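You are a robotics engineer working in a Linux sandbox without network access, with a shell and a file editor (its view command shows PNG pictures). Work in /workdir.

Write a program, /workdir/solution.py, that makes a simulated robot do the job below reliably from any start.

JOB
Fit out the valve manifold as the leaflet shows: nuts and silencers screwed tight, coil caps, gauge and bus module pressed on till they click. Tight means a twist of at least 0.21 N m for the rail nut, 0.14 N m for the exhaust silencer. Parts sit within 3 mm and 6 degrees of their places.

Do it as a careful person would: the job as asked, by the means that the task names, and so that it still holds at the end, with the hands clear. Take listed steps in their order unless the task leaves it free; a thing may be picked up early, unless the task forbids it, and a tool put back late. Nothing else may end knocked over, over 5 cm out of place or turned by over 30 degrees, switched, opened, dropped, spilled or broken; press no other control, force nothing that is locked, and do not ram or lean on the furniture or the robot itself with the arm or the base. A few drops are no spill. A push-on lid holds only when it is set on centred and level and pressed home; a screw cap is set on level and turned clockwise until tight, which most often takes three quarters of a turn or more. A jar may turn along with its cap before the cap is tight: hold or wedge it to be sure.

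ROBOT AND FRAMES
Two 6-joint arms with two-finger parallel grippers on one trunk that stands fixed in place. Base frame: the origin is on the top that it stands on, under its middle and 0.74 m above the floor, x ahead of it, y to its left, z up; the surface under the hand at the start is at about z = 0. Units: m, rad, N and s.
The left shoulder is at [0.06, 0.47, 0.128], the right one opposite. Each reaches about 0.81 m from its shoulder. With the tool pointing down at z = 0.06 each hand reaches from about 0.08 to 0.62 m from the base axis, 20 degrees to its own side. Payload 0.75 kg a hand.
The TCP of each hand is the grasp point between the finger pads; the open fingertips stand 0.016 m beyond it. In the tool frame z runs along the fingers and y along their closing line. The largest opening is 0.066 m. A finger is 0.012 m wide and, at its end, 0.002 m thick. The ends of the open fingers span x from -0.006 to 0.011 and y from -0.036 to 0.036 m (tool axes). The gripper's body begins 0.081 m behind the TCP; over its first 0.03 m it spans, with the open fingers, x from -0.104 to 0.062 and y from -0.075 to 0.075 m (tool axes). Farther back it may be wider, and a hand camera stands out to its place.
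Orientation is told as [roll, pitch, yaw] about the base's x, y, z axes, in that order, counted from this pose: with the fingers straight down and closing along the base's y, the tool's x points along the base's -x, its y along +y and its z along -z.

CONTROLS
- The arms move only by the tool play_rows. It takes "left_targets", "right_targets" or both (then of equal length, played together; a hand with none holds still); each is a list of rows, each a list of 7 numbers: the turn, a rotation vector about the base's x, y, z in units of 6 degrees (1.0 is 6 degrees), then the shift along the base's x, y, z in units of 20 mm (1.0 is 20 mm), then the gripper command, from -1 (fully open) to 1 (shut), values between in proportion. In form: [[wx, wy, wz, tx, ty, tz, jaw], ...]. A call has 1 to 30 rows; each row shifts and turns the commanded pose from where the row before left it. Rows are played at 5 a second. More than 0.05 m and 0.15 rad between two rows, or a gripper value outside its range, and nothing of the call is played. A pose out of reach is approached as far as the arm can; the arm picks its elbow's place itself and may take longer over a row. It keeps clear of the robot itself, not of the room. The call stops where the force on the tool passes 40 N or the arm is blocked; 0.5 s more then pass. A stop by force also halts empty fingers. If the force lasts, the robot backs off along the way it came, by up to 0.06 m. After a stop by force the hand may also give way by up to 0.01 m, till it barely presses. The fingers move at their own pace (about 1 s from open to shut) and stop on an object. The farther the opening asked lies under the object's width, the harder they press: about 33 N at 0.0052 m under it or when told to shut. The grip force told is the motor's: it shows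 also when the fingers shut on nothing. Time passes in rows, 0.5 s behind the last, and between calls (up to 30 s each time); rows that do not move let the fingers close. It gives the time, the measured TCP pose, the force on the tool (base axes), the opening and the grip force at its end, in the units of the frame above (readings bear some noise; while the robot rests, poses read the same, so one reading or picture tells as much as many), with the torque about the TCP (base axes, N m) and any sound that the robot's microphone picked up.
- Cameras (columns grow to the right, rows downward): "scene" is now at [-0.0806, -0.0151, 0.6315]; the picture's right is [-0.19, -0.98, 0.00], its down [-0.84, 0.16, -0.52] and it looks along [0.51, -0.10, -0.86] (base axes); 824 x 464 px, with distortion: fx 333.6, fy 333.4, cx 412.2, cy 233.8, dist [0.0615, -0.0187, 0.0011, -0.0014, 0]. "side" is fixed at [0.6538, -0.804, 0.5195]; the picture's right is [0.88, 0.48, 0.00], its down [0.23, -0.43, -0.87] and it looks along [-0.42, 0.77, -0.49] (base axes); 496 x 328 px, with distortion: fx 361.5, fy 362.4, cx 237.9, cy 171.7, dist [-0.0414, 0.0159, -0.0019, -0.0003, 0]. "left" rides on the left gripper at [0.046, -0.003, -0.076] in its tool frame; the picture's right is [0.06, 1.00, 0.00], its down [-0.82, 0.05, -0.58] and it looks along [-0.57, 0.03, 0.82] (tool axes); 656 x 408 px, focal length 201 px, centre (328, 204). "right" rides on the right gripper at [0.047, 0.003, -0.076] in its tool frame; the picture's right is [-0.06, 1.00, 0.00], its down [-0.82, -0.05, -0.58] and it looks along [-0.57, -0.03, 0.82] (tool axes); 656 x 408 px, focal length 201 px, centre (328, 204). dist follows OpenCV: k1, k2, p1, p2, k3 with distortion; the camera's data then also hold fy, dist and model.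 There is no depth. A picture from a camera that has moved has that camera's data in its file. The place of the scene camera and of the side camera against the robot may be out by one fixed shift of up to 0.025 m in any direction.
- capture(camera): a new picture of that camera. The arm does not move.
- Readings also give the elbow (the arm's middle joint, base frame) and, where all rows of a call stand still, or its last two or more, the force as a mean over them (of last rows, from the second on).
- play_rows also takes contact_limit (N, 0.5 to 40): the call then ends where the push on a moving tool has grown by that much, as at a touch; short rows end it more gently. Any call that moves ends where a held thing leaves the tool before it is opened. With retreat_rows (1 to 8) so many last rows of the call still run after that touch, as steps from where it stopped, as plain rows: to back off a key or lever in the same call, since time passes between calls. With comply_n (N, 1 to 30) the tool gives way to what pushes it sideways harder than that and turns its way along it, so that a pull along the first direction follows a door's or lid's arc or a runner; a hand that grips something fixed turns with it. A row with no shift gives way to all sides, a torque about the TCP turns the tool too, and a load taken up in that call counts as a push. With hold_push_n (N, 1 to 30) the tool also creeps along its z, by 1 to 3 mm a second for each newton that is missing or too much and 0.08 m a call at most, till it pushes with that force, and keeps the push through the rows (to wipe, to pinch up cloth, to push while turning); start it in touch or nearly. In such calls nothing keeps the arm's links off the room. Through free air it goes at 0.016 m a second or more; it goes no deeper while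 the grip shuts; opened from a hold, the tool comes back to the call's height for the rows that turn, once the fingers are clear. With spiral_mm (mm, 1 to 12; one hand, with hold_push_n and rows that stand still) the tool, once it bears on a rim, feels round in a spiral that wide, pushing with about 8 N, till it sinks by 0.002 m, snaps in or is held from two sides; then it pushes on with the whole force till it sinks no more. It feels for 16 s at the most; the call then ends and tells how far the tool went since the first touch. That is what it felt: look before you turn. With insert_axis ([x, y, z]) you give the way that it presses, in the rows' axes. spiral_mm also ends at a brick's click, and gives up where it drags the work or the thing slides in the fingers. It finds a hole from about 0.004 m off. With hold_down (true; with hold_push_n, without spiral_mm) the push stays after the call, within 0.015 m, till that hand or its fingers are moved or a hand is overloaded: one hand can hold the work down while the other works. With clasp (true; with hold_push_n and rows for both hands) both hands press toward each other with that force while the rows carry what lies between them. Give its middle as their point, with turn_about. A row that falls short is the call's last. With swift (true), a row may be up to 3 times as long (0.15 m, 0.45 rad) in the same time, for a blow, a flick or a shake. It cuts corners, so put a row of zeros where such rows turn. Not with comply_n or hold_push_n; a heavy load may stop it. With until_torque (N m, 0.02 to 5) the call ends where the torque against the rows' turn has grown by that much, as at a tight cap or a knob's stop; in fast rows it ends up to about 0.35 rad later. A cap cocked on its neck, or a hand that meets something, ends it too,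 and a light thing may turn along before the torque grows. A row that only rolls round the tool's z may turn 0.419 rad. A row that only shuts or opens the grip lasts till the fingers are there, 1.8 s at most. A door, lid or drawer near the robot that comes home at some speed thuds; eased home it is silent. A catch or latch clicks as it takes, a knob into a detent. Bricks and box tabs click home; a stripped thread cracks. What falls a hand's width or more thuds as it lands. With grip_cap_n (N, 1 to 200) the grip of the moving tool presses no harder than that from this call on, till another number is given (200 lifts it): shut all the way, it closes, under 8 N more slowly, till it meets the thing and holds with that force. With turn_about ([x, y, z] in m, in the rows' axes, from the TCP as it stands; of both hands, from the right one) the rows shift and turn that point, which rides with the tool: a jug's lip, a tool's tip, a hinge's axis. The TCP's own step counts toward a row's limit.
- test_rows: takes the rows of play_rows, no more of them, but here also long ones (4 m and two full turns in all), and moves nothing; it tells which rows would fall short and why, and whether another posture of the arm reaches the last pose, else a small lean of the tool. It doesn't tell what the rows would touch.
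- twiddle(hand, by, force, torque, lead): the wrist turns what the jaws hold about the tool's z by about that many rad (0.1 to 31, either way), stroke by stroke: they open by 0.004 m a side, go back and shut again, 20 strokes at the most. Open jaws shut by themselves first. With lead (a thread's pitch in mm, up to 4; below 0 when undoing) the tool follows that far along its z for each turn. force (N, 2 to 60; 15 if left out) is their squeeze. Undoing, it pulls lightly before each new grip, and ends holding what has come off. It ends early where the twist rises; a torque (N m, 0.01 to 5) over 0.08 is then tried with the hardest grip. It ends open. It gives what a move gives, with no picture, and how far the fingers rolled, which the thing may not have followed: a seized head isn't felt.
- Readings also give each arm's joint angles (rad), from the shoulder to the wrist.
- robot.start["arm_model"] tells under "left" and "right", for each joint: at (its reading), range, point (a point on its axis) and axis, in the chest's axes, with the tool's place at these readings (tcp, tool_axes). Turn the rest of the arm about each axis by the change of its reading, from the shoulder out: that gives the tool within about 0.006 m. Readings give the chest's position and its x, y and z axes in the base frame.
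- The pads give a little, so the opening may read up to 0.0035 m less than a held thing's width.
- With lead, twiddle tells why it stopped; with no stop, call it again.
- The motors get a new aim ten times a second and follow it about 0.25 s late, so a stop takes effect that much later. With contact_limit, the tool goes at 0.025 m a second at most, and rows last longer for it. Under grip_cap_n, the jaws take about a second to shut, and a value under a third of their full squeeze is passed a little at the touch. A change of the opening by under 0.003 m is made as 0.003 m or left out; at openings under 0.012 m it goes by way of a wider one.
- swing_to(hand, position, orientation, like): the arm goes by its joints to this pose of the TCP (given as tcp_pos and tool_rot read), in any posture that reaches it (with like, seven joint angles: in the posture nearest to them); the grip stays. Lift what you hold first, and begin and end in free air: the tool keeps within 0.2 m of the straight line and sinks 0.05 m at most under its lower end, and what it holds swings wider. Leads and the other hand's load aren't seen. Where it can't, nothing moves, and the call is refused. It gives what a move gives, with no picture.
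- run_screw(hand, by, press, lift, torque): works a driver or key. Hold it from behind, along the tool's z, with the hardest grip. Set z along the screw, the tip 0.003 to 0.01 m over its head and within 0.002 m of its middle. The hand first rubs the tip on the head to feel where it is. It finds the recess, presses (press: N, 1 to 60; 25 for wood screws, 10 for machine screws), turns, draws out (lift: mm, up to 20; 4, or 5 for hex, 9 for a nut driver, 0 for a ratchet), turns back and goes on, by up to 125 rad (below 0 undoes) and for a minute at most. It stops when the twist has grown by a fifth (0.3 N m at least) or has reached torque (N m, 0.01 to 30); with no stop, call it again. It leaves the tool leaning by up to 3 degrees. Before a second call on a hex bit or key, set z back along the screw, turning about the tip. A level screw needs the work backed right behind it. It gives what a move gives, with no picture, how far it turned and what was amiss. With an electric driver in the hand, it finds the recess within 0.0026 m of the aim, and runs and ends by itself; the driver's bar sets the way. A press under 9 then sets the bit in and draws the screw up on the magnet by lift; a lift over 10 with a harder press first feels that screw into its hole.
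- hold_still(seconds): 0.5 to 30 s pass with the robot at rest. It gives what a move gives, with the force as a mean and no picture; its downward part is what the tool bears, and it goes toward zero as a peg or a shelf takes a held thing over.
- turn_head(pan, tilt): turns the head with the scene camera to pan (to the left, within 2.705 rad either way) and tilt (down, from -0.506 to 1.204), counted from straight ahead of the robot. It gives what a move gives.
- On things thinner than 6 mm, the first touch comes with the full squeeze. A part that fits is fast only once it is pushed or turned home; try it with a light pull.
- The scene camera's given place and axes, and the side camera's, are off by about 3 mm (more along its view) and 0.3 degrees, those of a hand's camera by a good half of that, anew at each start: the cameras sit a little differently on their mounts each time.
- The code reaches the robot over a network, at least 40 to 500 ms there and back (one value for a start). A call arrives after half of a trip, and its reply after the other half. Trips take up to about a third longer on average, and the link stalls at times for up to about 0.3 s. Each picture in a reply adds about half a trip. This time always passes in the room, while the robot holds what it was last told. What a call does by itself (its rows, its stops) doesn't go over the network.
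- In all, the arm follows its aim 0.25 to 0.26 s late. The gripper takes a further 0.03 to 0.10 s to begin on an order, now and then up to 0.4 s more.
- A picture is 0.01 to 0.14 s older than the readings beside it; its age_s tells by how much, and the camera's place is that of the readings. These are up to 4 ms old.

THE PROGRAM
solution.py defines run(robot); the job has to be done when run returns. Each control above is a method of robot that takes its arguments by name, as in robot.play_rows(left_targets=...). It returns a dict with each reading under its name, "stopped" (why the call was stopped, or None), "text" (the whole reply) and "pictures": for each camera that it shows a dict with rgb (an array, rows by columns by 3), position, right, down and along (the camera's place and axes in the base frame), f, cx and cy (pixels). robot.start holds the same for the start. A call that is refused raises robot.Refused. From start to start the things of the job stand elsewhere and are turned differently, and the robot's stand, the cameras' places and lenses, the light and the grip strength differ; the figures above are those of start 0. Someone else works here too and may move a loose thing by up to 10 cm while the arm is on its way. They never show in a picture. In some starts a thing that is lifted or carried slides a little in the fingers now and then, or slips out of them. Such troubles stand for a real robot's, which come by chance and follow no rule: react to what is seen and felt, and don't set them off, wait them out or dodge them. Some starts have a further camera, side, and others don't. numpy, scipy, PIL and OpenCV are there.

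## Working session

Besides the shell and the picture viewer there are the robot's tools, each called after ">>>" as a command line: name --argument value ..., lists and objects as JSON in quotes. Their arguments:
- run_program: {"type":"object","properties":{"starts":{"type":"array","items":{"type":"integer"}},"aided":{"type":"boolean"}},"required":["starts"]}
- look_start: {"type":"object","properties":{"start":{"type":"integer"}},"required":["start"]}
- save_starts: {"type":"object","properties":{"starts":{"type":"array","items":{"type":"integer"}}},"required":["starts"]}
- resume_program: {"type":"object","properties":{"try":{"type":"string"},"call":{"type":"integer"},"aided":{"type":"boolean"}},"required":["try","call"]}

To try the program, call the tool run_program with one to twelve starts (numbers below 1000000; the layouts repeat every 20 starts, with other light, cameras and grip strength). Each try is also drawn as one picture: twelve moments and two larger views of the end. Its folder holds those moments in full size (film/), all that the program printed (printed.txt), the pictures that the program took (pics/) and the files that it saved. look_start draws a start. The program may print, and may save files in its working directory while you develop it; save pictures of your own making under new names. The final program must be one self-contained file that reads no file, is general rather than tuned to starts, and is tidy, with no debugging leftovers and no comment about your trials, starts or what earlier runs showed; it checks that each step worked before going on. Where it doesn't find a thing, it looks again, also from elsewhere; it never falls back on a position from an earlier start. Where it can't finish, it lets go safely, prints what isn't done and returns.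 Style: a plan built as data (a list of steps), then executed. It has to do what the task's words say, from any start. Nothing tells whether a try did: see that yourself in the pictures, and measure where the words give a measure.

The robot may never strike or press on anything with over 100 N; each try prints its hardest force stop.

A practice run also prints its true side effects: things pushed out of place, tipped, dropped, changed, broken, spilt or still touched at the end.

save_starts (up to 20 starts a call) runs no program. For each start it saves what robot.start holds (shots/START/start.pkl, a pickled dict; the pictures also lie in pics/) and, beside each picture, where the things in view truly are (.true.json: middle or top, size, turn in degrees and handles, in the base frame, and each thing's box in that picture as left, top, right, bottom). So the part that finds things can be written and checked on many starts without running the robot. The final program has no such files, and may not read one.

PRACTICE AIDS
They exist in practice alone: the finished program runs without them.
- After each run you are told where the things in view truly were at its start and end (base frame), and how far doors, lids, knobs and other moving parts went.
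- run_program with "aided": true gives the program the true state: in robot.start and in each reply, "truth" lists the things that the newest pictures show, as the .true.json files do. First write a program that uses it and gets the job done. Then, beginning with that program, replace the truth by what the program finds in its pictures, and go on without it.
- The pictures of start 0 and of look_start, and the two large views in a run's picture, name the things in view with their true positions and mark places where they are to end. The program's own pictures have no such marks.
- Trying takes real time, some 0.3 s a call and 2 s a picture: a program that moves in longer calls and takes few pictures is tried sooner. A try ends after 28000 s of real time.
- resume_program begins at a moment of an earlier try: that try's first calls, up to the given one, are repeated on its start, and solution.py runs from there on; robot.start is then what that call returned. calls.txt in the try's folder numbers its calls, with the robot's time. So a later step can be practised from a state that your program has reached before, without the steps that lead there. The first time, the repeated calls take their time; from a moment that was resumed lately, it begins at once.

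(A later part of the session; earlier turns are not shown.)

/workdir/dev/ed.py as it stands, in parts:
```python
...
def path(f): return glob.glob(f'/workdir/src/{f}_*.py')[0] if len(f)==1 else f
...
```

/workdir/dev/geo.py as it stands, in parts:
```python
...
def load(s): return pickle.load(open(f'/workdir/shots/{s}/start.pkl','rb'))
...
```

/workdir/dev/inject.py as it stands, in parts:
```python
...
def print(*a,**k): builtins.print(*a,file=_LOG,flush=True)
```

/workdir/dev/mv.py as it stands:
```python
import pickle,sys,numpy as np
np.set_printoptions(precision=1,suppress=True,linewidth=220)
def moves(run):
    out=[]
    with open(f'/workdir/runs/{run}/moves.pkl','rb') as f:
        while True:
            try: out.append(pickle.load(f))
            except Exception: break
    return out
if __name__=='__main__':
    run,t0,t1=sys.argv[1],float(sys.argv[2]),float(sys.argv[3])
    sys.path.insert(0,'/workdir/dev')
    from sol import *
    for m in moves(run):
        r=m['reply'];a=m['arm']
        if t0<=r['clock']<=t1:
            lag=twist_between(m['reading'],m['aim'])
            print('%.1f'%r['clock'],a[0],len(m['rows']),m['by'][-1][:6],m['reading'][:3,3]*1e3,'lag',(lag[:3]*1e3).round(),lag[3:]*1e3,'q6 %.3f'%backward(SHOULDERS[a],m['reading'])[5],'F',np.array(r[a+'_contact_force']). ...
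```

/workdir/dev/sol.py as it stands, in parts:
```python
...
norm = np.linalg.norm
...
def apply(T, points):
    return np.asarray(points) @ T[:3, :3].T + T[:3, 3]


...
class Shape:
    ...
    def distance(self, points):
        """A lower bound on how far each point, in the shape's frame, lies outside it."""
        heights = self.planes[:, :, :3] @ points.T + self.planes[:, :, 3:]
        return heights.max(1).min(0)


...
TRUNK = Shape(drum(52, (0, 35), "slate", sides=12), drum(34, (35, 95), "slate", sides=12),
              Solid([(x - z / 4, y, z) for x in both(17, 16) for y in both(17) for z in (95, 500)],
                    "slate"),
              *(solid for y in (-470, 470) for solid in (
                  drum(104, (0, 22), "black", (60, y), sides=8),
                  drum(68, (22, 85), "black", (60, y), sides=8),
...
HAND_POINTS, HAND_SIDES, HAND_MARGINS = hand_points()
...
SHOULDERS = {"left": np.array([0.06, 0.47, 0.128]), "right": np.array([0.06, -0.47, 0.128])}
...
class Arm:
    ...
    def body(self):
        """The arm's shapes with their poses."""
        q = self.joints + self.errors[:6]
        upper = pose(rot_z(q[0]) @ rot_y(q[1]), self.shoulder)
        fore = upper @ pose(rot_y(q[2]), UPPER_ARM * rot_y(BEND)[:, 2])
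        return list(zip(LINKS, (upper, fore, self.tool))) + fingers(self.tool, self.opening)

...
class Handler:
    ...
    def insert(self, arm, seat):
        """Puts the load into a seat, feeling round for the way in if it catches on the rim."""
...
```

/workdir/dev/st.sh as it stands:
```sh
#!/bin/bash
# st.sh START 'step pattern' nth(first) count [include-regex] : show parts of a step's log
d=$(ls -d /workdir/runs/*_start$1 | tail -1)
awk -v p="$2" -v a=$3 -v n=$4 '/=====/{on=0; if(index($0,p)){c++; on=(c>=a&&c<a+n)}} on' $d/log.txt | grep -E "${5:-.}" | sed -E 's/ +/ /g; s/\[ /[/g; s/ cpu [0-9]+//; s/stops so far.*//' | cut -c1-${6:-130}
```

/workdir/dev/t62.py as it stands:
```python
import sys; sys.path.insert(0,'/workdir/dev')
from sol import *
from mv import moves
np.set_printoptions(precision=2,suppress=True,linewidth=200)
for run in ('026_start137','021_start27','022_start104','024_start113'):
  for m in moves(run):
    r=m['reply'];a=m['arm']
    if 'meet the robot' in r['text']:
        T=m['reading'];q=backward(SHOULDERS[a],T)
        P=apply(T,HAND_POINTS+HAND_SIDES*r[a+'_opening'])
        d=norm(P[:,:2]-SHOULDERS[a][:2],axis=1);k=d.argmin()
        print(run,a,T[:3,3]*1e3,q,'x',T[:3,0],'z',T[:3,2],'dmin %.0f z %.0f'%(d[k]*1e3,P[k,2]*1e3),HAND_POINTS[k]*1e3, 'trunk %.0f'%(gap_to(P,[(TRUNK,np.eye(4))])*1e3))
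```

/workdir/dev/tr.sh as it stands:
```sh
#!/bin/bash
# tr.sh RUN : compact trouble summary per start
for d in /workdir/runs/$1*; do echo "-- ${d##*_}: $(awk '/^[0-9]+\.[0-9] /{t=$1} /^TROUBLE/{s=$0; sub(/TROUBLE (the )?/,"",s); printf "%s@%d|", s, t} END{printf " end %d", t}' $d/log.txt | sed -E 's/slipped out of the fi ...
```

>>> run_program --starts '[161,167,168,170,171,172,173,174,176,177,178,169]' --aided true

```text
start 161: the program ran to its end; ended at 1359 s after 1686 calls; force stops 0; side effects: none; picture: runs/029_start161/film.png
truly, at the start (base frame, m): blue valve middle [0.167, 0.024, 0.019], turned 86.0 degrees; green valve middle [0.293, 0.204, 0.019], turned -66.0 degrees; blue valve middle [0.17, 0.113, 0.019], turned 71.0 degrees; blanking plate middle [0.38, 0.374, 0.017], turned -33.0 degrees; green valve middle [0.438, 0.242, 0.019], turned -129.0 degrees; blue valve middle [0.257, 0.385, 0.019], turned -11.0 degrees; clamp rail middle [0.439, 0.011, 0.006], turned -90.0 degrees; coil cap middle [0.222, -0.277, 0.013], turned -168.0 degrees; coil cap middle [0.511, -0.106, 0.013], turned 16.0 degrees; coil cap middle [0.392, -0.178, 0.013], turned -168.0 degrees; coil cap middle [0.343, -0.364, 0.013], turned 95.0 degrees; coil cap middle [0.244, -0.217, 0.013], turned -163.0 degrees; rail nut middle [0.496, 0.014, 0.008], turned 37.0 degrees; rail nut middle [0.643, 0.254, 0.008], turned -145.0 degrees; exhaust silencer middle [0.205, -0.099, 0.024], turned -158.0 degrees; exhaust silencer middle [0.223, -0.348, 0.024], turned -26.0 degrees
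truly, at the end (base frame, m): blue valve middle [0.315, 0.017, 0.047], turned -90.0 degrees; green valve middle [0.315, -0.051, 0.047], turned -90.0 degrees; blue valve middle [0.315, 0.085, 0.047], turned -90.0 degrees; blanking plate middle [0.315, -0.017, 0.045], turned -90.0 degrees; green valve middle [0.315, 0.051, 0.047], turned -90.0 degrees; blue valve middle [0.315, -0.085, 0.047], turned -90.0 degrees; clamp rail middle [0.302, 0.0, 0.068], turned -90.0 degrees; coil cap middle [0.33, -0.051, 0.071], turned 180.0 degrees; coil cap middle [0.33, -0.085, 0.071], turned 0.0 degrees; coil cap middle [0.33, 0.085, 0.071], turned -90.0 degrees; coil cap middle [0.33, 0.051, 0.071], turned 179.0 degrees; coil cap middle [0.33, 0.017, 0.071], turned 89.0 degrees; rail nut middle [0.302, -0.122, 0.082], turned -63.0 degrees; rail nut middle [0.302, 0.122, 0.082], turned 145.0 degrees; exhaust silencer middle [0.377, -0.045, 0.043], turned -113.0 degrees; exhaust silencer middle [0.377, -0.11, 0.043], turned -165.0 degrees
inspect blue valve (station 1): the green valve does not sit right on station 2
The manifold is fitted out.

start 167: the program ran to its end; ended at 1737 s after 1950 calls; force stops 0; side effects: none; picture: runs/029_start167/film.png
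truly, at the start (base frame, m): blue valve middle [0.59, 0.283, 0.019], turned 12.0 degrees; green valve middle [0.252, 0.364, 0.019], turned 145.0 degrees; blue valve middle [0.251, 0.426, 0.019], turned -82.0 degrees; blanking plate middle [0.264, 0.262, 0.017], turned 140.0 degrees; green valve middle [0.446, 0.311, 0.019], turned 139.0 degrees; blue valve middle [0.091, 0.288, 0.019], turned -153.0 degrees; clamp rail middle [0.468, 0.047, 0.006], turned -96.0 degrees; coil cap middle [0.185, -0.209, 0.013], turned 57.0 degrees; coil cap middle [0.359, -0.246, 0.013], turned 138.0 degrees; coil cap middle [0.238, -0.155, 0.013], turned 39.0 degrees; coil cap middle [0.254, -0.258, 0.013], turned -60.0 degrees; coil cap middle [0.349, -0.333, 0.013], turned -13.0 degrees; rail nut middle [0.26, 0.201, 0.008], turned -69.0 degrees; rail nut middle [0.328, 0.428, 0.008], turned 61.0 degrees; exhaust silencer middle [0.447, -0.313, 0.024], turned -77.0 degrees; exhaust silencer middle [0.238, -0.417, 0.024], turned -146.0 degrees
truly, at the end (base frame, m): blue valve middle [0.315, 0.017, 0.047], turned -90.0 degrees; green valve middle [0.315, -0.051, 0.047], turned -90.0 degrees; blue valve middle [0.315, 0.085, 0.047], turned -90.0 degrees; blanking plate middle [0.315, -0.017, 0.045], turned -90.0 degrees; green valve middle [0.315, 0.051, 0.047], turned -90.0 degrees; blue valve middle [0.315, -0.085, 0.047], turned -90.0 degrees; clamp rail middle [0.302, 0.0, 0.068], turned -90.0 degrees; coil cap middle [0.33, -0.051, 0.071], turned 0.0 degrees; coil cap middle [0.33, -0.085, 0.071], turned 180.0 degrees; coil cap middle [0.33, 0.085, 0.071], turned -90.0 degrees; coil cap middle [0.33, 0.017, 0.071], turned 180.0 degrees; coil cap middle [0.33, 0.051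, 0.071], turned 90.0 degrees; rail nut middle [0.302, 0.122, 0.082], turned -38.0 degrees; rail nut middle [0.302, -0.122, 0.082], turned 120.0 degrees; exhaust silencer middle [0.377, -0.045, 0.043], turned -35.0 degrees; exhaust silencer middle [0.377, -0.11, 0.043], turned -124.0 degrees
set on green valve (station 2): the green valve is not where it was
press on bus module (the connector): the bus module slipped out of the fingers
press on bus module (the connector): the bus module can't be gripped as planned
The manifold is fitted out.

start 168: the program ran to its end; ended at 2048 s after 1849 calls; force stops 1, the hardest at 40 N; side effects: none; picture: runs/029_start168/film.png
truly, at the start (base frame, m): blue valve middle [0.343, 0.364, 0.019], turned -36.0 degrees; green valve middle [0.097, 0.315, 0.019], turned 142.0 degrees; blue valve middle [0.101, 0.091, 0.019], turned 174.0 degrees; blanking plate middle [0.093, 0.22, 0.017], turned 146.0 degrees; green valve middle [0.189, 0.042, 0.019], turned -25.0 degrees; blue valve middle [0.268, 0.191, 0.019], turned -173.0 degrees; clamp rail middle [0.515, -0.041, 0.006], turned 84.0 degrees; coil cap middle [0.184, -0.536, 0.013], turned 10.0 degrees; coil cap middle [0.436, -0.348, 0.013], turned 148.0 degrees; coil cap middle [0.306, -0.312, 0.013], turned 58.0 degrees; coil cap middle [0.191, -0.094, 0.013], turned -40.0 degrees; coil cap middle [0.318, -0.385, 0.013], turned -17.0 degrees; rail nut middle [0.433, -0.006, 0.008], turned 53.0 degrees; rail nut middle [0.517, 0.193, 0.008], turned 9.0 degrees; exhaust silencer middle [0.364, -0.602, 0.024], turned -4.0 degrees; exhaust silencer middle [0.219, -0.361, 0.024], turned -139.0 degrees
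truly, at the end (base frame, m): blue valve middle [0.315, -0.015, 0.047], turned -90.0 degrees; green valve middle [0.315, -0.151, 0.047], turned -90.0 degrees; blue valve middle [0.315, -0.083, 0.047], turned -90.0 degrees; blanking plate middle [0.315, -0.117, 0.045], turned -89.0 degrees; green valve middle [0.315, -0.049, 0.047], turned -90.0 degrees; blue valve middle [0.315, -0.185, 0.047], turned -90.0 degrees; clamp rail middle [0.303, -0.099, 0.068], turned 90.0 degrees; coil cap middle [0.33, -0.151, 0.071], turned 0.0 degrees; coil cap middle [0.33, -0.185, 0.071], turned -1.0 degrees; coil cap middle [0.33, -0.083, 0.071], turned 89.0 degrees; coil cap middle [0.33, -0.015, 0.071], turned 179.0 degrees; coil cap middle [0.33, -0.049, 0.071], turned -1.0 degrees; rail nut middle [0.302, -0.222, 0.082], turned 69.0 degrees; rail nut middle [0.302, 0.022, 0.082], turned -45.0 degrees; exhaust silencer middle [0.377, -0.145, 0.043], turned 44.0 degrees; exhaust silencer middle [0.377, -0.21, 0.043], turned -136.0 degrees
set on green valve (station 2): the green valve is not where it was
press on coil cap (coil 5): the right arm was stopped on its way
The manifold is fitted out.

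start 170: the program ran to its end; ended at 1219 s after 1205 calls; force stops 0; side effects: none; picture: runs/029_start170/film.png
truly, at the start (base frame, m): blue valve middle [0.163, 0.316, 0.019], turned 118.0 degrees; green valve middle [0.326, 0.318, 0.019], turned 153.0 degrees; blue valve middle [0.198, 0.184, 0.019], turned -59.0 degrees; blanking plate middle [0.386, 0.245, 0.017], turned -20.0 degrees; green valve middle [0.122, 0.066, 0.019], turned 10.0 degrees; blue valve middle [0.407, 0.313, 0.019], turned -91.0 degrees; clamp rail middle [0.422, 0.045, 0.006], turned -85.0 degrees; coil cap middle [0.38, -0.126, 0.013], turned -98.0 degrees; coil cap middle [0.118, -0.281, 0.013], turned 29.0 degrees; coil cap middle [0.418, -0.204, 0.013], turned 79.0 degrees; coil cap middle [0.216, -0.24, 0.013], turned 65.0 degrees; coil cap middle [0.185, -0.173, 0.013], turned 149.0 degrees; rail nut middle [0.137, -0.004, 0.008], turned -59.0 degrees; rail nut middle [0.123, 0.258, 0.008], turned 78.0 degrees; exhaust silencer middle [0.447, -0.151, 0.024], turned 158.0 degrees; exhaust silencer middle [0.142, -0.124, 0.024], turned -92.0 degrees
truly, at the end (base frame, m): blue valve middle [0.265, -0.085, 0.047], turned -90.0 degrees; green valve middle [0.265, -0.051, 0.047], turned -90.0 degrees; blue valve middle [0.265, 0.017, 0.047], turned -90.0 degrees; blanking plate middle [0.265, -0.017, 0.045], turned -90.0 degrees; green valve middle [0.265, 0.051, 0.047], turned -90.0 degrees; blue valve middle [0.265, 0.085, 0.047], turned -91.0 degrees; clamp rail middle [0.252, 0.0, 0.068], turned -90.0 degrees; coil cap middle [0.28, -0.051, 0.071], turned -90.0 degrees; coil cap middle [0.28, -0.085, 0.071], turned 0.0 degrees; coil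 cap middle [0.28, 0.085, 0.071], turned 180.0 degrees; coil cap middle [0.28, 0.017, 0.071], turned -1.0 degrees; coil cap middle [0.28, 0.051, 0.071], turned 180.0 degrees; rail nut middle [0.252, 0.122, 0.082], turned -62.0 degrees; rail nut middle [0.252, -0.122, 0.082], turned 86.0 degrees; exhaust silencer middle [0.327, -0.045, 0.043], turned -144.0 degrees; exhaust silencer middle [0.327, -0.11, 0.043], turned 146.0 degrees
set on blue valve (station 1): the blue valve is not where it was
set on blue valve (station 6): the blue valve slipped out of the fingers
The manifold is fitted out.

start 171: the program ran to its end; ended at 1901 s after 2021 calls; force stops 2, the hardest at 40 N; side effects: none; picture: runs/029_start171/film.png
truly, at the start (base frame, m): blue valve middle [0.165, 0.192, 0.019], turned 126.0 degrees; green valve middle [0.214, -0.036, 0.019], turned 151.0 degrees; blue valve middle [0.261, 0.14, 0.019], turned 50.0 degrees; blanking plate middle [0.433, 0.219, 0.017], turned -9.0 degrees; green valve middle [0.199, 0.302, 0.019], turned -59.0 degrees; blue valve middle [0.175, 0.1, 0.019], turned -130.0 degrees; clamp rail middle [0.47, -0.227, 0.006], turned -82.0 degrees; coil cap middle [0.571, -0.323, 0.013], turned -161.0 degrees; coil cap middle [0.241, -0.108, 0.013], turned -118.0 degrees; coil cap middle [0.29, -0.357, 0.013], turned -26.0 degrees; coil cap middle [0.024, -0.299, 0.013], turned -96.0 degrees; coil cap middle [0.292, -0.452, 0.013], turned -38.0 degrees; rail nut middle [0.316, 0.202, 0.008], turned 29.0 degrees; rail nut middle [0.571, 0.251, 0.008], turned 59.0 degrees; exhaust silencer middle [0.464, -0.464, 0.024], turned 65.0 degrees; exhaust silencer middle [0.228, -0.402, 0.024], turned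 -126.0 degrees
truly, at the end (base frame, m): blue valve middle [0.315, -0.185, 0.047], turned -90.0 degrees; green valve middle [0.315, -0.049, 0.047], turned -90.0 degrees; blue valve middle [0.315, -0.015, 0.047], turned -90.0 degrees; blanking plate middle [0.315, -0.117, 0.045], turned -90.0 degrees; green valve middle [0.315, -0.151, 0.047], turned -89.0 degrees; blue valve middle [0.315, -0.083, 0.047], turned -90.0 degrees; clamp rail middle [0.302, -0.1, 0.068], turned 90.0 degrees; coil cap middle [0.33, -0.083, 0.071], turned -89.0 degrees; coil cap middle [0.33, -0.185, 0.071], turned -91.0 degrees; coil cap middle [0.33, -0.015, 0.071], turned 0.0 degrees; coil cap middle [0.33, -0.151, 0.071], turned -180.0 degrees; coil cap middle [0.33, -0.049, 0.071], turned -90.0 degrees; rail nut middle [0.302, 0.022, 0.082], turned -39.0 degrees; rail nut middle [0.302, -0.222, 0.082], turned -115.0 degrees; exhaust silencer middle [0.377, -0.145, 0.043], turned 86.0 degrees; exhaust silencer middle [0.377, -0.21, 0.043], turned -112.0 degrees
set on blue valve (station 3): the fingers missed the blue valve
press on gauge (the gauge port): the gauge does not sit right on the gauge port
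The manifold is fitted out.

start 172: the program ran to its end; ended at 1432 s after 2134 calls; force stops 0; side effects: none; picture: runs/029_start172/film.png
truly, at the start (base frame, m): blue valve middle [0.354, 0.221, 0.019], turned 18.0 degrees; green valve middle [0.419, 0.256, 0.019], turned 101.0 degrees; blue valve middle [0.267, 0.314, 0.019], turned 175.0 degrees; blanking plate middle [0.177, 0.102, 0.017], turned 163.0 degrees; green valve middle [0.496, 0.387, 0.019], turned -82.0 degrees; blue valve middle [0.392, 0.327, 0.019], turned -95.0 degrees; clamp rail middle [0.466, 0.029, 0.006], turned -72.0 degrees; coil cap middle [0.408, -0.224, 0.013], turned 155.0 degrees; coil cap middle [0.089, -0.178, 0.013], turned 2.0 degrees; coil cap middle [0.234, -0.283, 0.013], turned -62.0 degrees; coil cap middle [0.484, -0.156, 0.013], turned -39.0 degrees; coil cap middle [0.108, -0.133, 0.013], turned 53.0 degrees; rail nut middle [0.04, 0.212, 0.008], turned 86.0 degrees; rail nut middle [0.554, 0.252, 0.008], turned -135.0 degrees; exhaust silencer middle [0.205, -0.144, 0.024], turned 118.0 degrees; exhaust silencer middle [0.02, -0.271, 0.024], turned -129.0 degrees
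truly, at the end (base frame, m): blue valve middle [0.265, 0.017, 0.047], turned -90.0 degrees; green valve middle [0.265, -0.051, 0.047], turned -90.0 degrees; blue valve middle [0.265, -0.085, 0.047], turned -90.0 degrees; blanking plate middle [0.265, -0.017, 0.045], turned -90.0 degrees; green valve middle [0.265, 0.051, 0.047], turned -91.0 degrees; blue valve middle [0.265, 0.085, 0.047], turned -90.0 degrees; clamp rail middle [0.253, 0.0, 0.068], turned -90.0 degrees; coil cap middle [0.28, 0.051, 0.071], turned 179.0 degrees; coil cap middle [0.28, 0.017, 0.071], turned -90.0 degrees; coil cap middle [0.28, -0.085, 0.071], turned -90.0 degrees; coil cap middle [0.28, 0.085, 0.071], turned 0.0 degrees; coil cap middle [0.28, -0.051, 0.071], turned 0.0 degrees; rail nut middle [0.252, 0.122, 0.082], turned -136.0 degrees; rail nut middle [0.252, -0.122, 0.082], turned 90.0 degrees; exhaust silencer middle [0.327, -0.045, 0.043], turned 142.0 degrees; exhaust silencer middle [0.327, -0.11, 0.043], turned 149.0 degrees
press on bus module (the connector): the bus module slipped out of the fingers
The manifold is fitted out.

start 173: the program ran to its end; ended at 1335 s after 3263 calls; force stops 0; side effects: none; picture: runs/029_start173/film.png
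truly, at the start (base frame, m): blue valve middle [0.096, 0.037, 0.019], turned 124.0 degrees; green valve middle [0.165, 0.213, 0.019], turned 122.0 degrees; blue valve middle [0.301, 0.278, 0.019], turned 138.0 degrees; blanking plate middle [0.246, 0.434, 0.017], turned -108.0 degrees; green valve middle [0.34, 0.37, 0.019], turned 1.0 degrees; blue valve middle [0.164, 0.292, 0.019], turned -55.0 degrees; clamp rail middle [0.439, -0.065, 0.006], turned -81.0 degrees; coil cap middle [0.456, -0.35, 0.013], turned -103.0 degrees; coil cap middle [0.239, -0.261, 0.013], turned -171.0 degrees; coil cap middle [0.167, -0.375, 0.013], turned 55.0 degrees; coil cap middle [0.158, -0.163, 0.013], turned 79.0 degrees; coil cap middle [0.42, -0.246, 0.013], turned -76.0 degrees; rail nut middle [0.34, 0.191, 0.008], turned 48.0 degrees; rail nut middle [0.208, 0.353, 0.008], turned -99.0 degrees; exhaust silencer middle [0.1, -0.186, 0.024], turned -19.0 degrees; exhaust silencer middle [0.197, 0.007, 0.024], turned -81.0 degrees
truly, at the end (base frame, m): blue valve middle [0.265, 0.085, 0.047], turned -90.0 degrees; green valve middle [0.265, -0.051, 0.047], turned -91.0 degrees; blue valve middle [0.265, 0.017, 0.047], turned -90.0 degrees; blanking plate middle [0.265, -0.017, 0.045], turned -90.0 degrees; green valve middle [0.265, 0.051, 0.047], turned -90.0 degrees; blue valve middle [0.265, -0.085, 0.047], turned -90.0 degrees; clamp rail middle [0.253, 0.0, 0.068], turned -90.0 degrees; coil cap middle [0.28, 0.085, 0.071], turned 90.0 degrees; coil cap middle [0.28, 0.017, 0.071], turned 90.0 degrees; coil cap middle [0.28, -0.085, 0.071], turned 0.0 degrees; coil cap middle [0.28, -0.051, 0.071], turned 90.0 degrees; coil cap middle [0.28, 0.051, 0.071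], turned -90.0 degrees; rail nut middle [0.252, 0.122, 0.082], turned 30.0 degrees; rail nut middle [0.252, -0.122, 0.082], turned -15.0 degrees; exhaust silencer middle [0.327, -0.045, 0.043], turned 33.0 degrees; exhaust silencer middle [0.327, -0.11, 0.043], turned -18.0 degrees
set on blue valve (station 1): the blue valve is not where it was
The manifold is fitted out.

start 174: the program ran to its end; ended at 1352 s after 1626 calls; force stops 0; side effects: none; picture: runs/029_start174/film.png
truly, at the start (base frame, m): blue valve middle [0.174, 0.137, 0.019], turned -147.0 degrees; green valve middle [0.461, 0.264, 0.019], turned 164.0 degrees; blue valve middle [0.252, 0.418, 0.019], turned 154.0 degrees; blanking plate middle [0.402, 0.384, 0.017], turned -14.0 degrees; green valve middle [0.574, 0.326, 0.019], turned 83.0 degrees; blue valve middle [0.309, 0.226, 0.019], turned 103.0 degrees; clamp rail middle [0.452, 0.036, 0.006], turned -103.0 degrees; coil cap middle [0.504, -0.142, 0.013], turned -135.0 degrees; coil cap middle [0.482, -0.318, 0.013], turned -171.0 degrees; coil cap middle [0.454, -0.173, 0.013], turned -82.0 degrees; coil cap middle [0.475, -0.392, 0.013], turned -16.0 degrees; coil cap middle [0.361, -0.356, 0.013], turned 31.0 degrees; rail nut middle [0.464, 0.365, 0.008], turned 26.0 degrees; rail nut middle [0.235, 0.244, 0.008], turned 45.0 degrees; exhaust silencer middle [0.263, -0.21, 0.024], turned 33.0 degrees; exhaust silencer middle [0.117, -0.156, 0.024], turned 169.0 degrees
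truly, at the end (base frame, m): blue valve middle [0.315, 0.085, 0.047], turned -90.0 degrees; green valve middle [0.315, 0.051, 0.047], turned -91.0 degrees; blue valve middle [0.315, -0.085, 0.047], turned -90.0 degrees; blanking plate middle [0.315, -0.017, 0.045], turned -90.0 degrees; green valve middle [0.315, -0.051, 0.047], turned -90.0 degrees; blue valve middle [0.315, 0.017, 0.047], turned -90.0 degrees; clamp rail middle [0.302, 0.0, 0.068], turned -90.0 degrees; coil cap middle [0.33, 0.085, 0.071], turned -89.0 degrees; coil cap middle [0.33, -0.051, 0.071], turned 180.0 degrees; coil cap middle [0.33, 0.051, 0.071], turned 1.0 degrees; coil cap middle [0.33, 0.017, 0.071], turned 0.0 degrees; coil cap middle [0.33, -0.085, 0.071], turned 0.0 degrees; rail nut middle [0.302, -0.122, 0.082], turned 96.0 degrees; rail nut middle [0.302, 0.122, 0.082], turned 65.0 degrees; exhaust silencer middle [0.377, -0.045, 0.043], turned 33.0 degrees; exhaust silencer middle [0.377, -0.11, 0.043], turned 80.0 degrees
The manifold is fitted out.

start 176: the program ran to its end; ended at 1421 s after 1141 calls; force stops 0; side effects: none; picture: runs/029_start176/film.png
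truly, at the start (base frame, m): blue valve middle [0.424, 0.279, 0.019], turned -53.0 degrees; green valve middle [0.242, 0.472, 0.019], turned 156.0 degrees; blue valve middle [0.283, 0.331, 0.019], turned -12.0 degrees; blanking plate middle [0.147, 0.219, 0.017], turned -10.0 degrees; green valve middle [0.345, 0.331, 0.019], turned 115.0 degrees; blue valve middle [0.429, 0.37, 0.019], turned 167.0 degrees; clamp rail middle [0.418, -0.005, 0.006], turned -93.0 degrees; coil cap middle [0.343, -0.231, 0.013], turned -130.0 degrees; coil cap middle [0.35, -0.058, 0.013], turned -117.0 degrees; coil cap middle [0.214, -0.315, 0.013], turned -174.0 degrees; coil cap middle [0.089, 0.138, 0.013], turned 92.0 degrees; coil cap middle [0.127, 0.001, 0.013], turned -139.0 degrees; rail nut middle [0.082, 0.259, 0.008], turned 59.0 degrees; rail nut middle [0.181, 0.354, 0.008], turned 37.0 degrees; exhaust silencer middle [0.234, -0.237, 0.024], turned 87.0 degrees; exhaust silencer middle [0.061, -0.32, 0.024], turned -47.0 degrees
truly, at the end (base frame, m): blue valve middle [0.215, -0.035, 0.047], turned -90.0 degrees; green valve middle [0.215, -0.001, 0.047], turned -90.0 degrees; blue valve middle [0.215, 0.135, 0.047], turned -90.0 degrees; blanking plate middle [0.215, 0.033, 0.045], turned -90.0 degrees; green valve middle [0.215, 0.101, 0.047], turned -90.0 degrees; blue valve middle [0.215, 0.067, 0.047], turned -90.0 degrees; clamp rail middle [0.202, 0.05, 0.068], turned -90.0 degrees; coil cap middle [0.23, -0.001, 0.071], turned -90.0 degrees; coil cap middle [0.23, 0.067, 0.071], turned -89.0 degrees; coil cap middle [0.23, -0.035, 0.071], turned 180.0 degrees; coil cap middle [0.23, 0.135, 0.071], turned -90.0 degrees; coil cap middle [0.23, 0.101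, 0.071], turned 179.0 degrees; rail nut middle [0.202, 0.172, 0.082], turned -13.0 degrees; rail nut middle [0.202, -0.072, 0.082], turned 91.0 degrees; exhaust silencer middle [0.277, 0.005, 0.043], turned 123.0 degrees; exhaust silencer middle [0.277, -0.06, 0.043], turned -73.0 degrees
set on blue valve (station 1): the blue valve is not where it was
The manifold is fitted out.

start 177: the program ran to its end; ended at 1598 s after 1450 calls; force stops 0; side effects: none; picture: runs/029_start177/film.png
truly, at the start (base frame, m): blue valve middle [0.135, 0.213, 0.019], turned 175.0 degrees; green valve middle [0.205, 0.209, 0.019], turned -146.0 degrees; blue valve middle [0.252, 0.309, 0.019], turned -19.0 degrees; blanking plate middle [0.448, -0.068, 0.017], turned -10.0 degrees; green valve middle [0.414, 0.413, 0.019], turned 155.0 degrees; blue valve middle [0.196, 0.124, 0.019], turned 99.0 degrees; clamp rail middle [0.385, 0.155, 0.006], turned 90.0 degrees; coil cap middle [0.125, -0.212, 0.013], turned 120.0 degrees; coil cap middle [0.204, -0.173, 0.013], turned 60.0 degrees; coil cap middle [0.251, -0.451, 0.013], turned -176.0 degrees; coil cap middle [0.187, -0.405, 0.013], turned 178.0 degrees; coil cap middle [0.288, -0.355, 0.013], turned 17.0 degrees; rail nut middle [0.148, -0.018, 0.008], turned 154.0 degrees; rail nut middle [0.585, 0.242, 0.008], turned 176.0 degrees; exhaust silencer middle [0.308, -0.281, 0.024], turned -113.0 degrees; exhaust silencer middle [0.45, -0.164, 0.024], turned 41.0 degrees
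truly, at the end (base frame, m): blue valve middle [0.265, 0.035, 0.047], turned -90.0 degrees; green valve middle [0.265, 0.001, 0.047], turned -90.0 degrees; blue valve middle [0.265, -0.033, 0.047], turned -90.0 degrees; blanking plate middle [0.265, -0.067, 0.045], turned -90.0 degrees; green valve middle [0.265, -0.101, 0.047], turned -90.0 degrees; blue valve middle [0.265, -0.135, 0.047], turned -90.0 degrees; clamp rail middle [0.252, -0.051, 0.068], turned 90.0 degrees; coil cap middle [0.28, 0.035, 0.071], turned -91.0 degrees; coil cap middle [0.28, -0.135, 0.071], turned -90.0 degrees; coil cap middle [0.28, -0.033, 0.071], turned 180.0 degrees; coil cap middle [0.28, -0.101, 0.071], turned 180.0 degrees; coil cap middle [0.28, 0.001, 0.071], turned 0.0 degrees; rail nut middle [0.252, 0.072, 0.082], turned 155.0 degrees; rail nut middle [0.252, -0.172, 0.082], turned 33.0 degrees; exhaust silencer middle [0.327, -0.095, 0.043], turned -76.0 degrees; exhaust silencer middle [0.327, -0.16, 0.043], turned -80.0 degrees
The manifold is fitted out.

start 178: the program ran to its end; ended at 1306 s after 1212 calls; force stops 1, the hardest at 40 N; side effects: none; picture: runs/029_start178/film.png
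truly, at the start (base frame, m): blue valve middle [0.497, 0.321, 0.019], turned 38.0 degrees; green valve middle [0.514, 0.233, 0.019], turned 11.0 degrees; blue valve middle [0.395, 0.239, 0.019], turned -61.0 degrees; blanking plate middle [0.667, 0.322, 0.017], turned -88.0 degrees; green valve middle [0.184, -0.006, 0.019], turned -166.0 degrees; blue valve middle [0.346, 0.4, 0.019], turned -107.0 degrees; clamp rail middle [0.487, -0.04, 0.006], turned -92.0 degrees; coil cap middle [0.155, -0.194, 0.013], turned 40.0 degrees; coil cap middle [0.443, -0.283, 0.013], turned 167.0 degrees; coil cap middle [0.426, -0.179, 0.013], turned 109.0 degrees; coil cap middle [0.231, -0.021, 0.013], turned -113.0 degrees; coil cap middle [0.363, -0.197, 0.013], turned 69.0 degrees; rail nut middle [0.337, 0.299, 0.008], turned -54.0 degrees; rail nut middle [0.185, 0.371, 0.008], turned 168.0 degrees; exhaust silencer middle [0.23, -0.091, 0.024], turned -13.0 degrees; exhaust silencer middle [0.197, -0.449, 0.024], turned 99.0 degrees
truly, at the end (base frame, m): blue valve middle [0.315, -0.085, 0.047], turned -90.0 degrees; green valve middle [0.315, -0.051, 0.047], turned -90.0 degrees; blue valve middle [0.315, 0.017, 0.047], turned -91.0 degrees; blanking plate middle [0.315, -0.017, 0.045], turned -90.0 degrees; green valve middle [0.315, 0.051, 0.047], turned -90.0 degrees; blue valve middle [0.315, 0.085, 0.047], turned -90.0 degrees; clamp rail middle [0.303, 0.0, 0.068], turned -90.0 degrees; coil cap middle [0.33, 0.017, 0.071], turned -1.0 degrees; coil cap middle [0.33, 0.051, 0.071], turned -89.0 degrees; coil cap middle [0.33, -0.085, 0.071], turned 179.0 degrees; coil cap middle [0.33, 0.085, 0.071], turned -90.0 degrees; coil cap middle [0.33, -0.051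, 0.071], turned 90.0 degrees; rail nut middle [0.302, 0.122, 0.082], turned -124.0 degrees; rail nut middle [0.302, -0.122, 0.082], turned -139.0 degrees; exhaust silencer middle [0.377, -0.045, 0.043], turned 44.0 degrees; exhaust silencer middle [0.377, -0.11, 0.043], turned 98.0 degrees
set on blue valve (station 3): the blue valve slipped out of the fingers
set on blanking plate (station 4): the fingers missed the blanking plate
The manifold is fitted out.

start 169: the program ran to its end; ended at 1614 s after 1487 calls; force stops 0; side effects: none; picture: runs/029_start169/film.png
truly, at the start (base frame, m): blue valve middle [0.588, 0.506, 0.019], turned 161.0 degrees; green valve middle [0.339, 0.313, 0.019], turned -34.0 degrees; blue valve middle [0.225, 0.539, 0.019], turned -67.0 degrees; blanking plate middle [0.489, 0.499, 0.017], turned -157.0 degrees; green valve middle [0.274, 0.314, 0.019], turned -104.0 degrees; blue valve middle [0.386, 0.421, 0.019], turned 11.0 degrees; clamp rail middle [0.49, -0.121, 0.006], turned 69.0 degrees; coil cap middle [0.437, 0.058, 0.013], turned 63.0 degrees; coil cap middle [0.235, -0.108, 0.013], turned 161.0 degrees; coil cap middle [0.18, -0.092, 0.013], turned -139.0 degrees; coil cap middle [0.324, -0.238, 0.013], turned 91.0 degrees; coil cap middle [0.079, -0.159, 0.013], turned 155.0 degrees; rail nut middle [0.45, 0.308, 0.008], turned -23.0 degrees; rail nut middle [0.146, 0.236, 0.008], turned -161.0 degrees; exhaust silencer middle [0.461, 0.187, 0.024], turned -116.0 degrees; exhaust silencer middle [0.32, -0.085, 0.024], turned 0.0 degrees
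truly, at the end (base frame, m): blue valve middle [0.315, 0.117, 0.047], turned -90.0 degrees; green valve middle [0.315, 0.151, 0.047], turned -90.0 degrees; blue valve middle [0.315, 0.015, 0.047], turned -90.0 degrees; blanking plate middle [0.315, 0.083, 0.045], turned -90.0 degrees; green valve middle [0.315, 0.049, 0.047], turned -91.0 degrees; blue valve middle [0.315, 0.185, 0.047], turned -90.0 degrees; clamp rail middle [0.303, 0.1, 0.068], turned 90.0 degrees; coil cap middle [0.33, 0.151, 0.071], turned 90.0 degrees; coil cap middle [0.33, 0.117, 0.071], turned 179.0 degrees; coil cap middle [0.33, 0.185, 0.071], turned 90.0 degrees; coil cap middle [0.33, 0.049, 0.07], turned -180.0 degrees; coil cap middle [0.33, 0.015, 0.071], turned 90.0 degrees; rail nut middle [0.302, 0.222, 0.082], turned -118.0 degrees; rail nut middle [0.302, -0.022, 0.082], turned 58.0 degrees; exhaust silencer middle [0.377, 0.055, 0.043], turned 150.0 degrees; exhaust silencer middle [0.377, -0.01, 0.043], turned 35.0 degrees
inspect blue valve (station 1): the green valve does not sit right on station 2
set on exhaust silencer (exhaust 1): the fingers missed the exhaust silencer
press on gauge (the gauge port): the gauge has shifted too far in the fingers
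The manifold is fitted out.
```

```bash
cd /workdir; cp -r src bak/src029; dev/tr.sh 029; for s in 161 169; do echo == $s; dev/st.sh $s 'inspect' 1 1 'locate|check|confirm|pic [0-9]' 150 | tail -7;  dev/st.sh $s 'set on green valve (station 2)' 2 1 'locate|check|confirm|choose' 150 | head -4; done
```

```text
-- start161: green valve does not sit right on station 2@379| end 1359 The manifold is fitted out.
-- start167: green valve gone@117|bus SLIP@1246|bus can't be gripped as planned@1320| end 1736 The manifold is fitted out.
-- start168: green valve gone@147|right arm was stopped on its way@1920| end 2047 The manifold is fitted out.
-- start169: green valve does not sit right on station 2@283|missed silencer@718|gauge shifted@1204| end 1613 The manifold is fitted out.
-- start170: blue valve gone@77|blue valve SLIP@243| end 1219 The manifold is fitted out.
-- start171: missed blue valve@173|gauge does not sit right on the gauge port@1625| end 1900 The manifold is fitted out.
-- start172: bus SLIP@1008| end 1431 The manifold is fitted out.
-- start173: blue valve gone@78| end 1335 The manifold is fitted out.
-- start174:  end 1351 The manifold is fitted out.
-- start176: blue valve gone@86| end 1420 The manifold is fitted out.
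-- start177:  end 1597 The manifold is fitted out.
-- start178: blue valve SLIP@144|missed plate@204| end 1305 The manifold is fitted out.
== 161
 pic 54
 locate blue valve 0.95 r[2.1 -0.1 -0.2] t[0.1 1.5 0.1] ([0.315, 0.085, 0.047], -90.0, 0, [0.028, 0.066])
 confirm station 1 True r[1.3 0.2 -0.1] t[-0.2 1.1 -1.3]
 locate green valve 0.84 r[1. -5.4 0.9] t[3.5 1.8 -2.7] ([0.315, 0.051, 0.047], -90.0, 0, [0.028, 0.066])
 confirm station 2 False r[1.7 -6.7 1.1] t[4.6 1.9 -3.6]
 locate green valve 0.96 r[0.3 -0.3 0. ] t[-0.2 -0.1 -0.3] ([0.315, 0.051, 0.047], -90.0, 0, [0.028, 0.066])
 confirm station 2 True r[0.3 -0.3 0. ] t[-0.2 -0.1 -0.3]
== 169
 pic 52
 locate blue valve 0.95 r[1.2 0.5 -0.3] t[-0.7 0.7 -0.4] ([0.315, 0.185, 0.047], -90.0, 0, [0.028, 0.066])
 confirm station 1 True r[0.8 -0.3 -0.3] t[-0. 0.5 -1.4]
 locate green valve 0.87 r[0.7 -4.4 1. ] t[2.7 1.7 -3.6] ([0.315, 0.151, 0.047], -90.0, 0, [0.028, 0.066])
 confirm station 2 False r[1.2 -5.3 1. ] t[3.6 1.7 -4.3]
 locate green valve 0.96 r[0.1 -0.2 -0.2] t[-0.5 -0.5 -0.5] ([0.315, 0.151, 0.047], -90.0, 0, [0.028, 0.066])
 confirm station 2 True r[0.1 -0.2 -0.2] t[-0.5 -0.4 -0.6]
```

```bash
cd /workdir && for s in 171 178 169; do echo == $s; grep -B14 "TROUBLE the fingers missed" runs/029_start$s/log.txt | grep -vE "check (coil|rail|bus|gauge|clamp)|hand sup" | sed -E 's/ +/ /g; s/\[ /[/g' | cut -c1-150 | tail -9; done; echo == 168;  dev/st.sh 168 'coil 5' 1 2 'choose|TROUBLE|REFUSED|stopped|reach|pick miss' 260
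```

```text
== 171
167.8 r n0 [173.5 99.5 48.3] F [1. 4. 5.] Mz -0.05 op 66.0/0
168.9 r n2 [173.3 98.5 30. ] F [1. 4. 6.] Mz -0.05 op 66.0/0
169.8 r n0 [173.1 98.8 22. ] F [-0. 2. 4.] Mz -0.06 op 66.0/0
170.8 r n0 [172.3 99.6 24.3] F [1. 14. -5.] Mz -0.06 op 66.0/0
171.8 r n0 [173.9 100.8 28.5] F [1. 0. -2.] Mz 0.08 op 66.0/0
 pick miss [0.6 1.4 4.3] cost 1.7
172.7 r n1 [173.2 100.4 54. ] F [-2. -1. -7.] Mz 0.03 op 66.0/0
173.8 r n0 [174.1 99.6 75.4] F [-1. -1. -8.] Mz 0.07 op 66.0/0
TROUBLE the fingers missed the blue valve
== 178
199.3 l n0 [654.6 318.4 53.5] F [31. -10. -0.] Mz 0.06 op 37.5/0
200.2 l n2 [655. 318.8 35.2] F [6. -2. 6.] Mz -0.01 op 37.5/0
201.1 l n0 [654.5 319.2 26.1] F [4. -2. 6.] Mz 0.06 op 37.5/0
201.9 l n0 [654. 319.3 26.2] F [24. -8. -3.] Mz 0.06 op 37.5/0
202.7 l n0 [655.6 318.4 33.9] F [-8. 3. -7.] Mz -0.07 op 37.5/0
 pick miss [1.2 0.1 5.7] cost 2.8
203.5 l n1 [656.2 316.6 56.9] F [26. -9. -1.] Mz 0.02 op 37.5/0
204.3 l n0 [656.6 315.9 76.2] F [28. -10. 1.] Mz 0.03 op 37.5/0
TROUBLE the fingers missed the blanking plate
== 169
712.0 l n0 [458. 186. 62.4] F [4. -4. 6.] Mz 0.06 op 38.0/0
713.1 l n2 [459.4 184.9 44.2] F [3. -3. 6.] Mz 0.03 op 38.0/0
714.0 l n0 [457.4 185.2 36.4] F [4. -4. 6.] Mz -0.01 op 38.0/0
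 pick miss [-0.2 -0.2 -1.4] cost 0.1
715.1 l n1 [456.6 185.6 34. ] F [3. -2. 6.] Mz 0.00 op 23.6/33
716.6 l n1 [456.6 185.5 34.1] F [1. -1. 0.] Mz 0.01 op 38.4/0
717.5 l n1 [455.5 185.7 56.1] F [-3. 3. -7.] Mz -0.06 op 38.4/0
718.4 l n0 [456.5 184.7 76.5] F [-2. 2. -8.] Mz -0.02 op 38.4/0
TROUBLE the fingers missed the exhaust silencer
== 168
 choose right cost 2.3 coil 5 [185.9 -536.3 -0.4] slant 30
REFUSED it found no way there; nothing moved
1919.7 r n4 [188.9 -540.5 93. ] F [1. -2. 7.] Mz 0.10 op 50.3/0 right hand out of reach, approached as far as the arm can: row 1 (row 1: the arm would meet the robot's body; short by 0.018 m and 0.0 rad)
TROUBLE the right arm was stopped on its way
 choose right cost 3.4 coil 5 [186.7 -536. -0.2] slant 31
 pick miss [-0.6 -0.7 0.1] cost 4.3
```

```bash
cd /workdir && for s in 171 169; do echo "== $s"; dev/st.sh $s 'press on gauge' 1 3 'choose|TROUBLE|lowered|confirm|pick miss|snap|locate gauge|pic [0-9]|pushed|stopped' 130 | sed -E 's/ None//; s/gauge //' | awk '/pic [0-9]/{p=$2; next} {print p, $0}'; done; sed -i 's/for run in (.*/for run in sys.argv[1:]:/' dev/t62.py; python dev/t62.py 029_start168
```

```text
== 171
  choose right cost 3.0 the port [356.9 -263.7 2.4] slant 44
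163  pick miss [-0.3 -0.4 -0.1] cost 1.6
167  lowered False r[0.3 0.4 -0.2] t[-1.5 1.8 8. ]
171  lowered False r[0.1 0.4 -0. ] t[-0.7 0.1 8.1]
172  lowered False r[4. -10.3 -0.7] t[-3.1 -2.8 7.2]
176  lowered False r[0.1 1. -0.4] t[-2. 1.5 6.7]
176 1614.4 r n2 hold_push_n=6 spiral_mm=4 insert_axis=[0, 0, -1] [380.2 -83.1 62.2] F [1. 0. 2.] Mz -0.14 op 41.5/31 the right tool we
177  lowered True r[0.2 0.4 -0.1] t[-2. 2.8 0.4]
177  pushed 6
177  pushed 12
177  pushed 17
177  pushed 22
177 1620.4 r n2 [378.5 -87.5 59.9] F [-4. -2. -1.] Mz -0.06 op 40.9/29 stopped in row 2 (right hand): the force on the tool passed its
178  locate 0.69 r[0.1 -2.6 -6.7] t[-1.7 -0.7 3.9]
178  confirm the port False r[4.9 -5.1 -3. ] t[3. 2.8 1.4]
178 TROUBLE the does not sit right on the gauge port
179  locate 0.80 r[-0.6 0.7 -2.1] t[-0.7 -0.4 0.2]
179  confirm the port True r[-0.6 0.7 -2.1] t[-0.7 -0.6 1.2]
180  pushed 6
180  pushed 12
180 1644.9 r n2 [375.6 -76.9 70.9] F [3. 3. 23.] Mz 0.01 op 0.0/26 heard: snap
180  pushed 17
== 169
  choose right cost 10.8 the rack [142.7 -329.8 -0.8] slant 15
136  pick miss [-0.2 0.1 -0.2] cost 1.2
140  lowered True r[-0. -0. -0.1] t[-0.4 -0.2 0.8]
141  locate 0.93 r[0.4 0.2 149.9] t[-0.1 0.1 0.9]
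141  choose right cost 9.5 the rack [395.7 -129.2 4.9] slant 0
142  pick miss [-0.4 -0.7 -1.1] cost 0.1
146  lowered True r[0. 0. 0.1] t[-1.4 -0.2 1.1]
147  locate 0.87 r[0.4 2. 150.3] t[0.4 -0.4 0.6]
147  choose right cost 9.5 the rack [395.1 -128.9 4.9] slant 2
148  pick miss [-0.8 -0.3 -1.2] cost 0.1
152  lowered True r[0. 0.1 0.1] t[-1. -0.5 0.9]
153  locate 0.85 r[0.5 2.4 179.4] t[0.5 -1.2 1. ]
153  choose right cost 9.5 the rack [394.8 -130.1 5.1] slant 2
154  pick miss [-0.8 -0.3 -0.6] cost 0.0
158  lowered True r[0.1 -0.1 -0.1] t[0.9 0.3 0.9]
159  locate 0.87 r[1.2 -0.8 15. ] t[-0.3 1.1 0.6]
159  choose right cost 11.2 the port [394.8 -129.8 4.7] slant 46
160  pick miss [-0.8 0.1 -1. ] cost 11.1
161 TROUBLE the has shifted too far in the fingers
165  lowered True r[-0.2 0.3 -0.3] t[-0.5 -0.5 1.5]
166  locate 0.85 r[0.4 -0.8 0.3] t[0.1 0.3 -0.1]
167  locate 0.02 r[-0.1 0. 75. ] t[-0.2 0.2 0. ]
167  choose right cost 9.6 the port [396.3 -128.7 4.5] slant 44
170  pick miss [0.4 0.4 -1.2] cost 6.5
174  lowered False r[0.4 -0.2 -0.1] t[0.8 1.3 12.7]
178  lowered False r[0.6 -0.1 -0.4] t[0.7 1.1 12.6]
178 1311.6 l n2 hold_push_n=6 spiral_mm=3 insert_axis=[0, 0, -1] [365.2 114.4 61.7] F [-2. 7. -2.] Mz -0.22 op 41.0/31 the left tool w
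179  lowered False r[35.2 10. -2.9] t[0.5 17.4 9.2]
183  lowered False r[0. -0.2 -0.1] t[0.7 0.9 8.3]
184  lowered False r[27.4 0.8 5.1] t[0.5 4.6 6.9]
188  lowered True r[-0.1 0.1 0.1] t[-0.4 0.3 0.9]
188 1355.7 l n2 [379.4 122.8 60.7] F [10. -9. 20.] Mz -0.09 op 41.0/29 heard: snap
188  pushed 6
188  confirm the port True r[0. 0. 0.] t[0. 0. 0.]
029_start168 right [ 191.4 -536.4   96.3] [-0.76 -0.22  2.39  0.22  1.51 -2.61] x [ 0.14 -0.84 -0.53] z [-0.21  0.5  -0.84] dmin 72 z 228 [-104.   75.  -81.] trunk 48
```

```bash
cd /workdir && cat > dev/t65.py <<'E'
import sys,pickle,re; sys.path.insert(0,'/workdir/dev')
from sol import *
np.set_printoptions(precision=0,suppress=True,linewidth=200)
D=pickle.load(open('runs/027_start17/body.pkl','rb'))
L=[]
for n,T,c,t in D:
    if 'short' in t:
        P=apply(T,HAND_POINTS); L.append((norm(P[:,:2]-SHOULDERS[n][:2],axis=1).min()*1e3,TRUNK.distance(P).min()*1e3))
print(np.array(sorted(L))[-14:].T)
E
python dev/t65.py; grep -c . runs/029_start173/calls.txt; awk '{print $3}' runs/029_start173/calls.txt | sort | uniq -c | sort -rn | head -4; grep -m2 test_rows runs/029_start173/calls.txt | cut -c1-100; for s in 168 171 173; do awk '/^[0-9]+\.[0-9] /{if($1-t>25)print t, $1-t, step, last; t=$1} /=====/{step=$0} /choose|check|found/{last=$1" "$2}' runs/029_start$s/log.txt | head -8; done
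```

```text
[[106. 107. 109. 110. 111. 111. 112. 114. 118. 122. 253. 321. 364. 385.]
 [ 10.  43.  35.   9.  24.  41.  38.  19.  45.  23.  23.  19.  19.   1.]]
3263
   3263 s
41 72.7 s test_rows
42 72.8 s test_rows
306.4 111.9 ===== set on green valve (station 5) choose left
507.0 79.7 ===== set on blue valve (station 6) choose left
623.5 30.8 ===== set on blue valve (station 6) choose right
1697.3 26 ===== press on coil cap (coil 1) choose right
1935.5 30.9 ===== press on coil cap (coil 5) check coil
217.5 53.7 ===== set on blanking plate (station 4) choose left
356.0 28.1 ===== set on green valve (station 5) choose left
473.4 61.5 ===== set on blue valve (station 6) choose left
242.6 72.5 ===== set on blue valve (station 6) choose left
339.7 33.5 ===== set on blue valve (station 6) choose left
```

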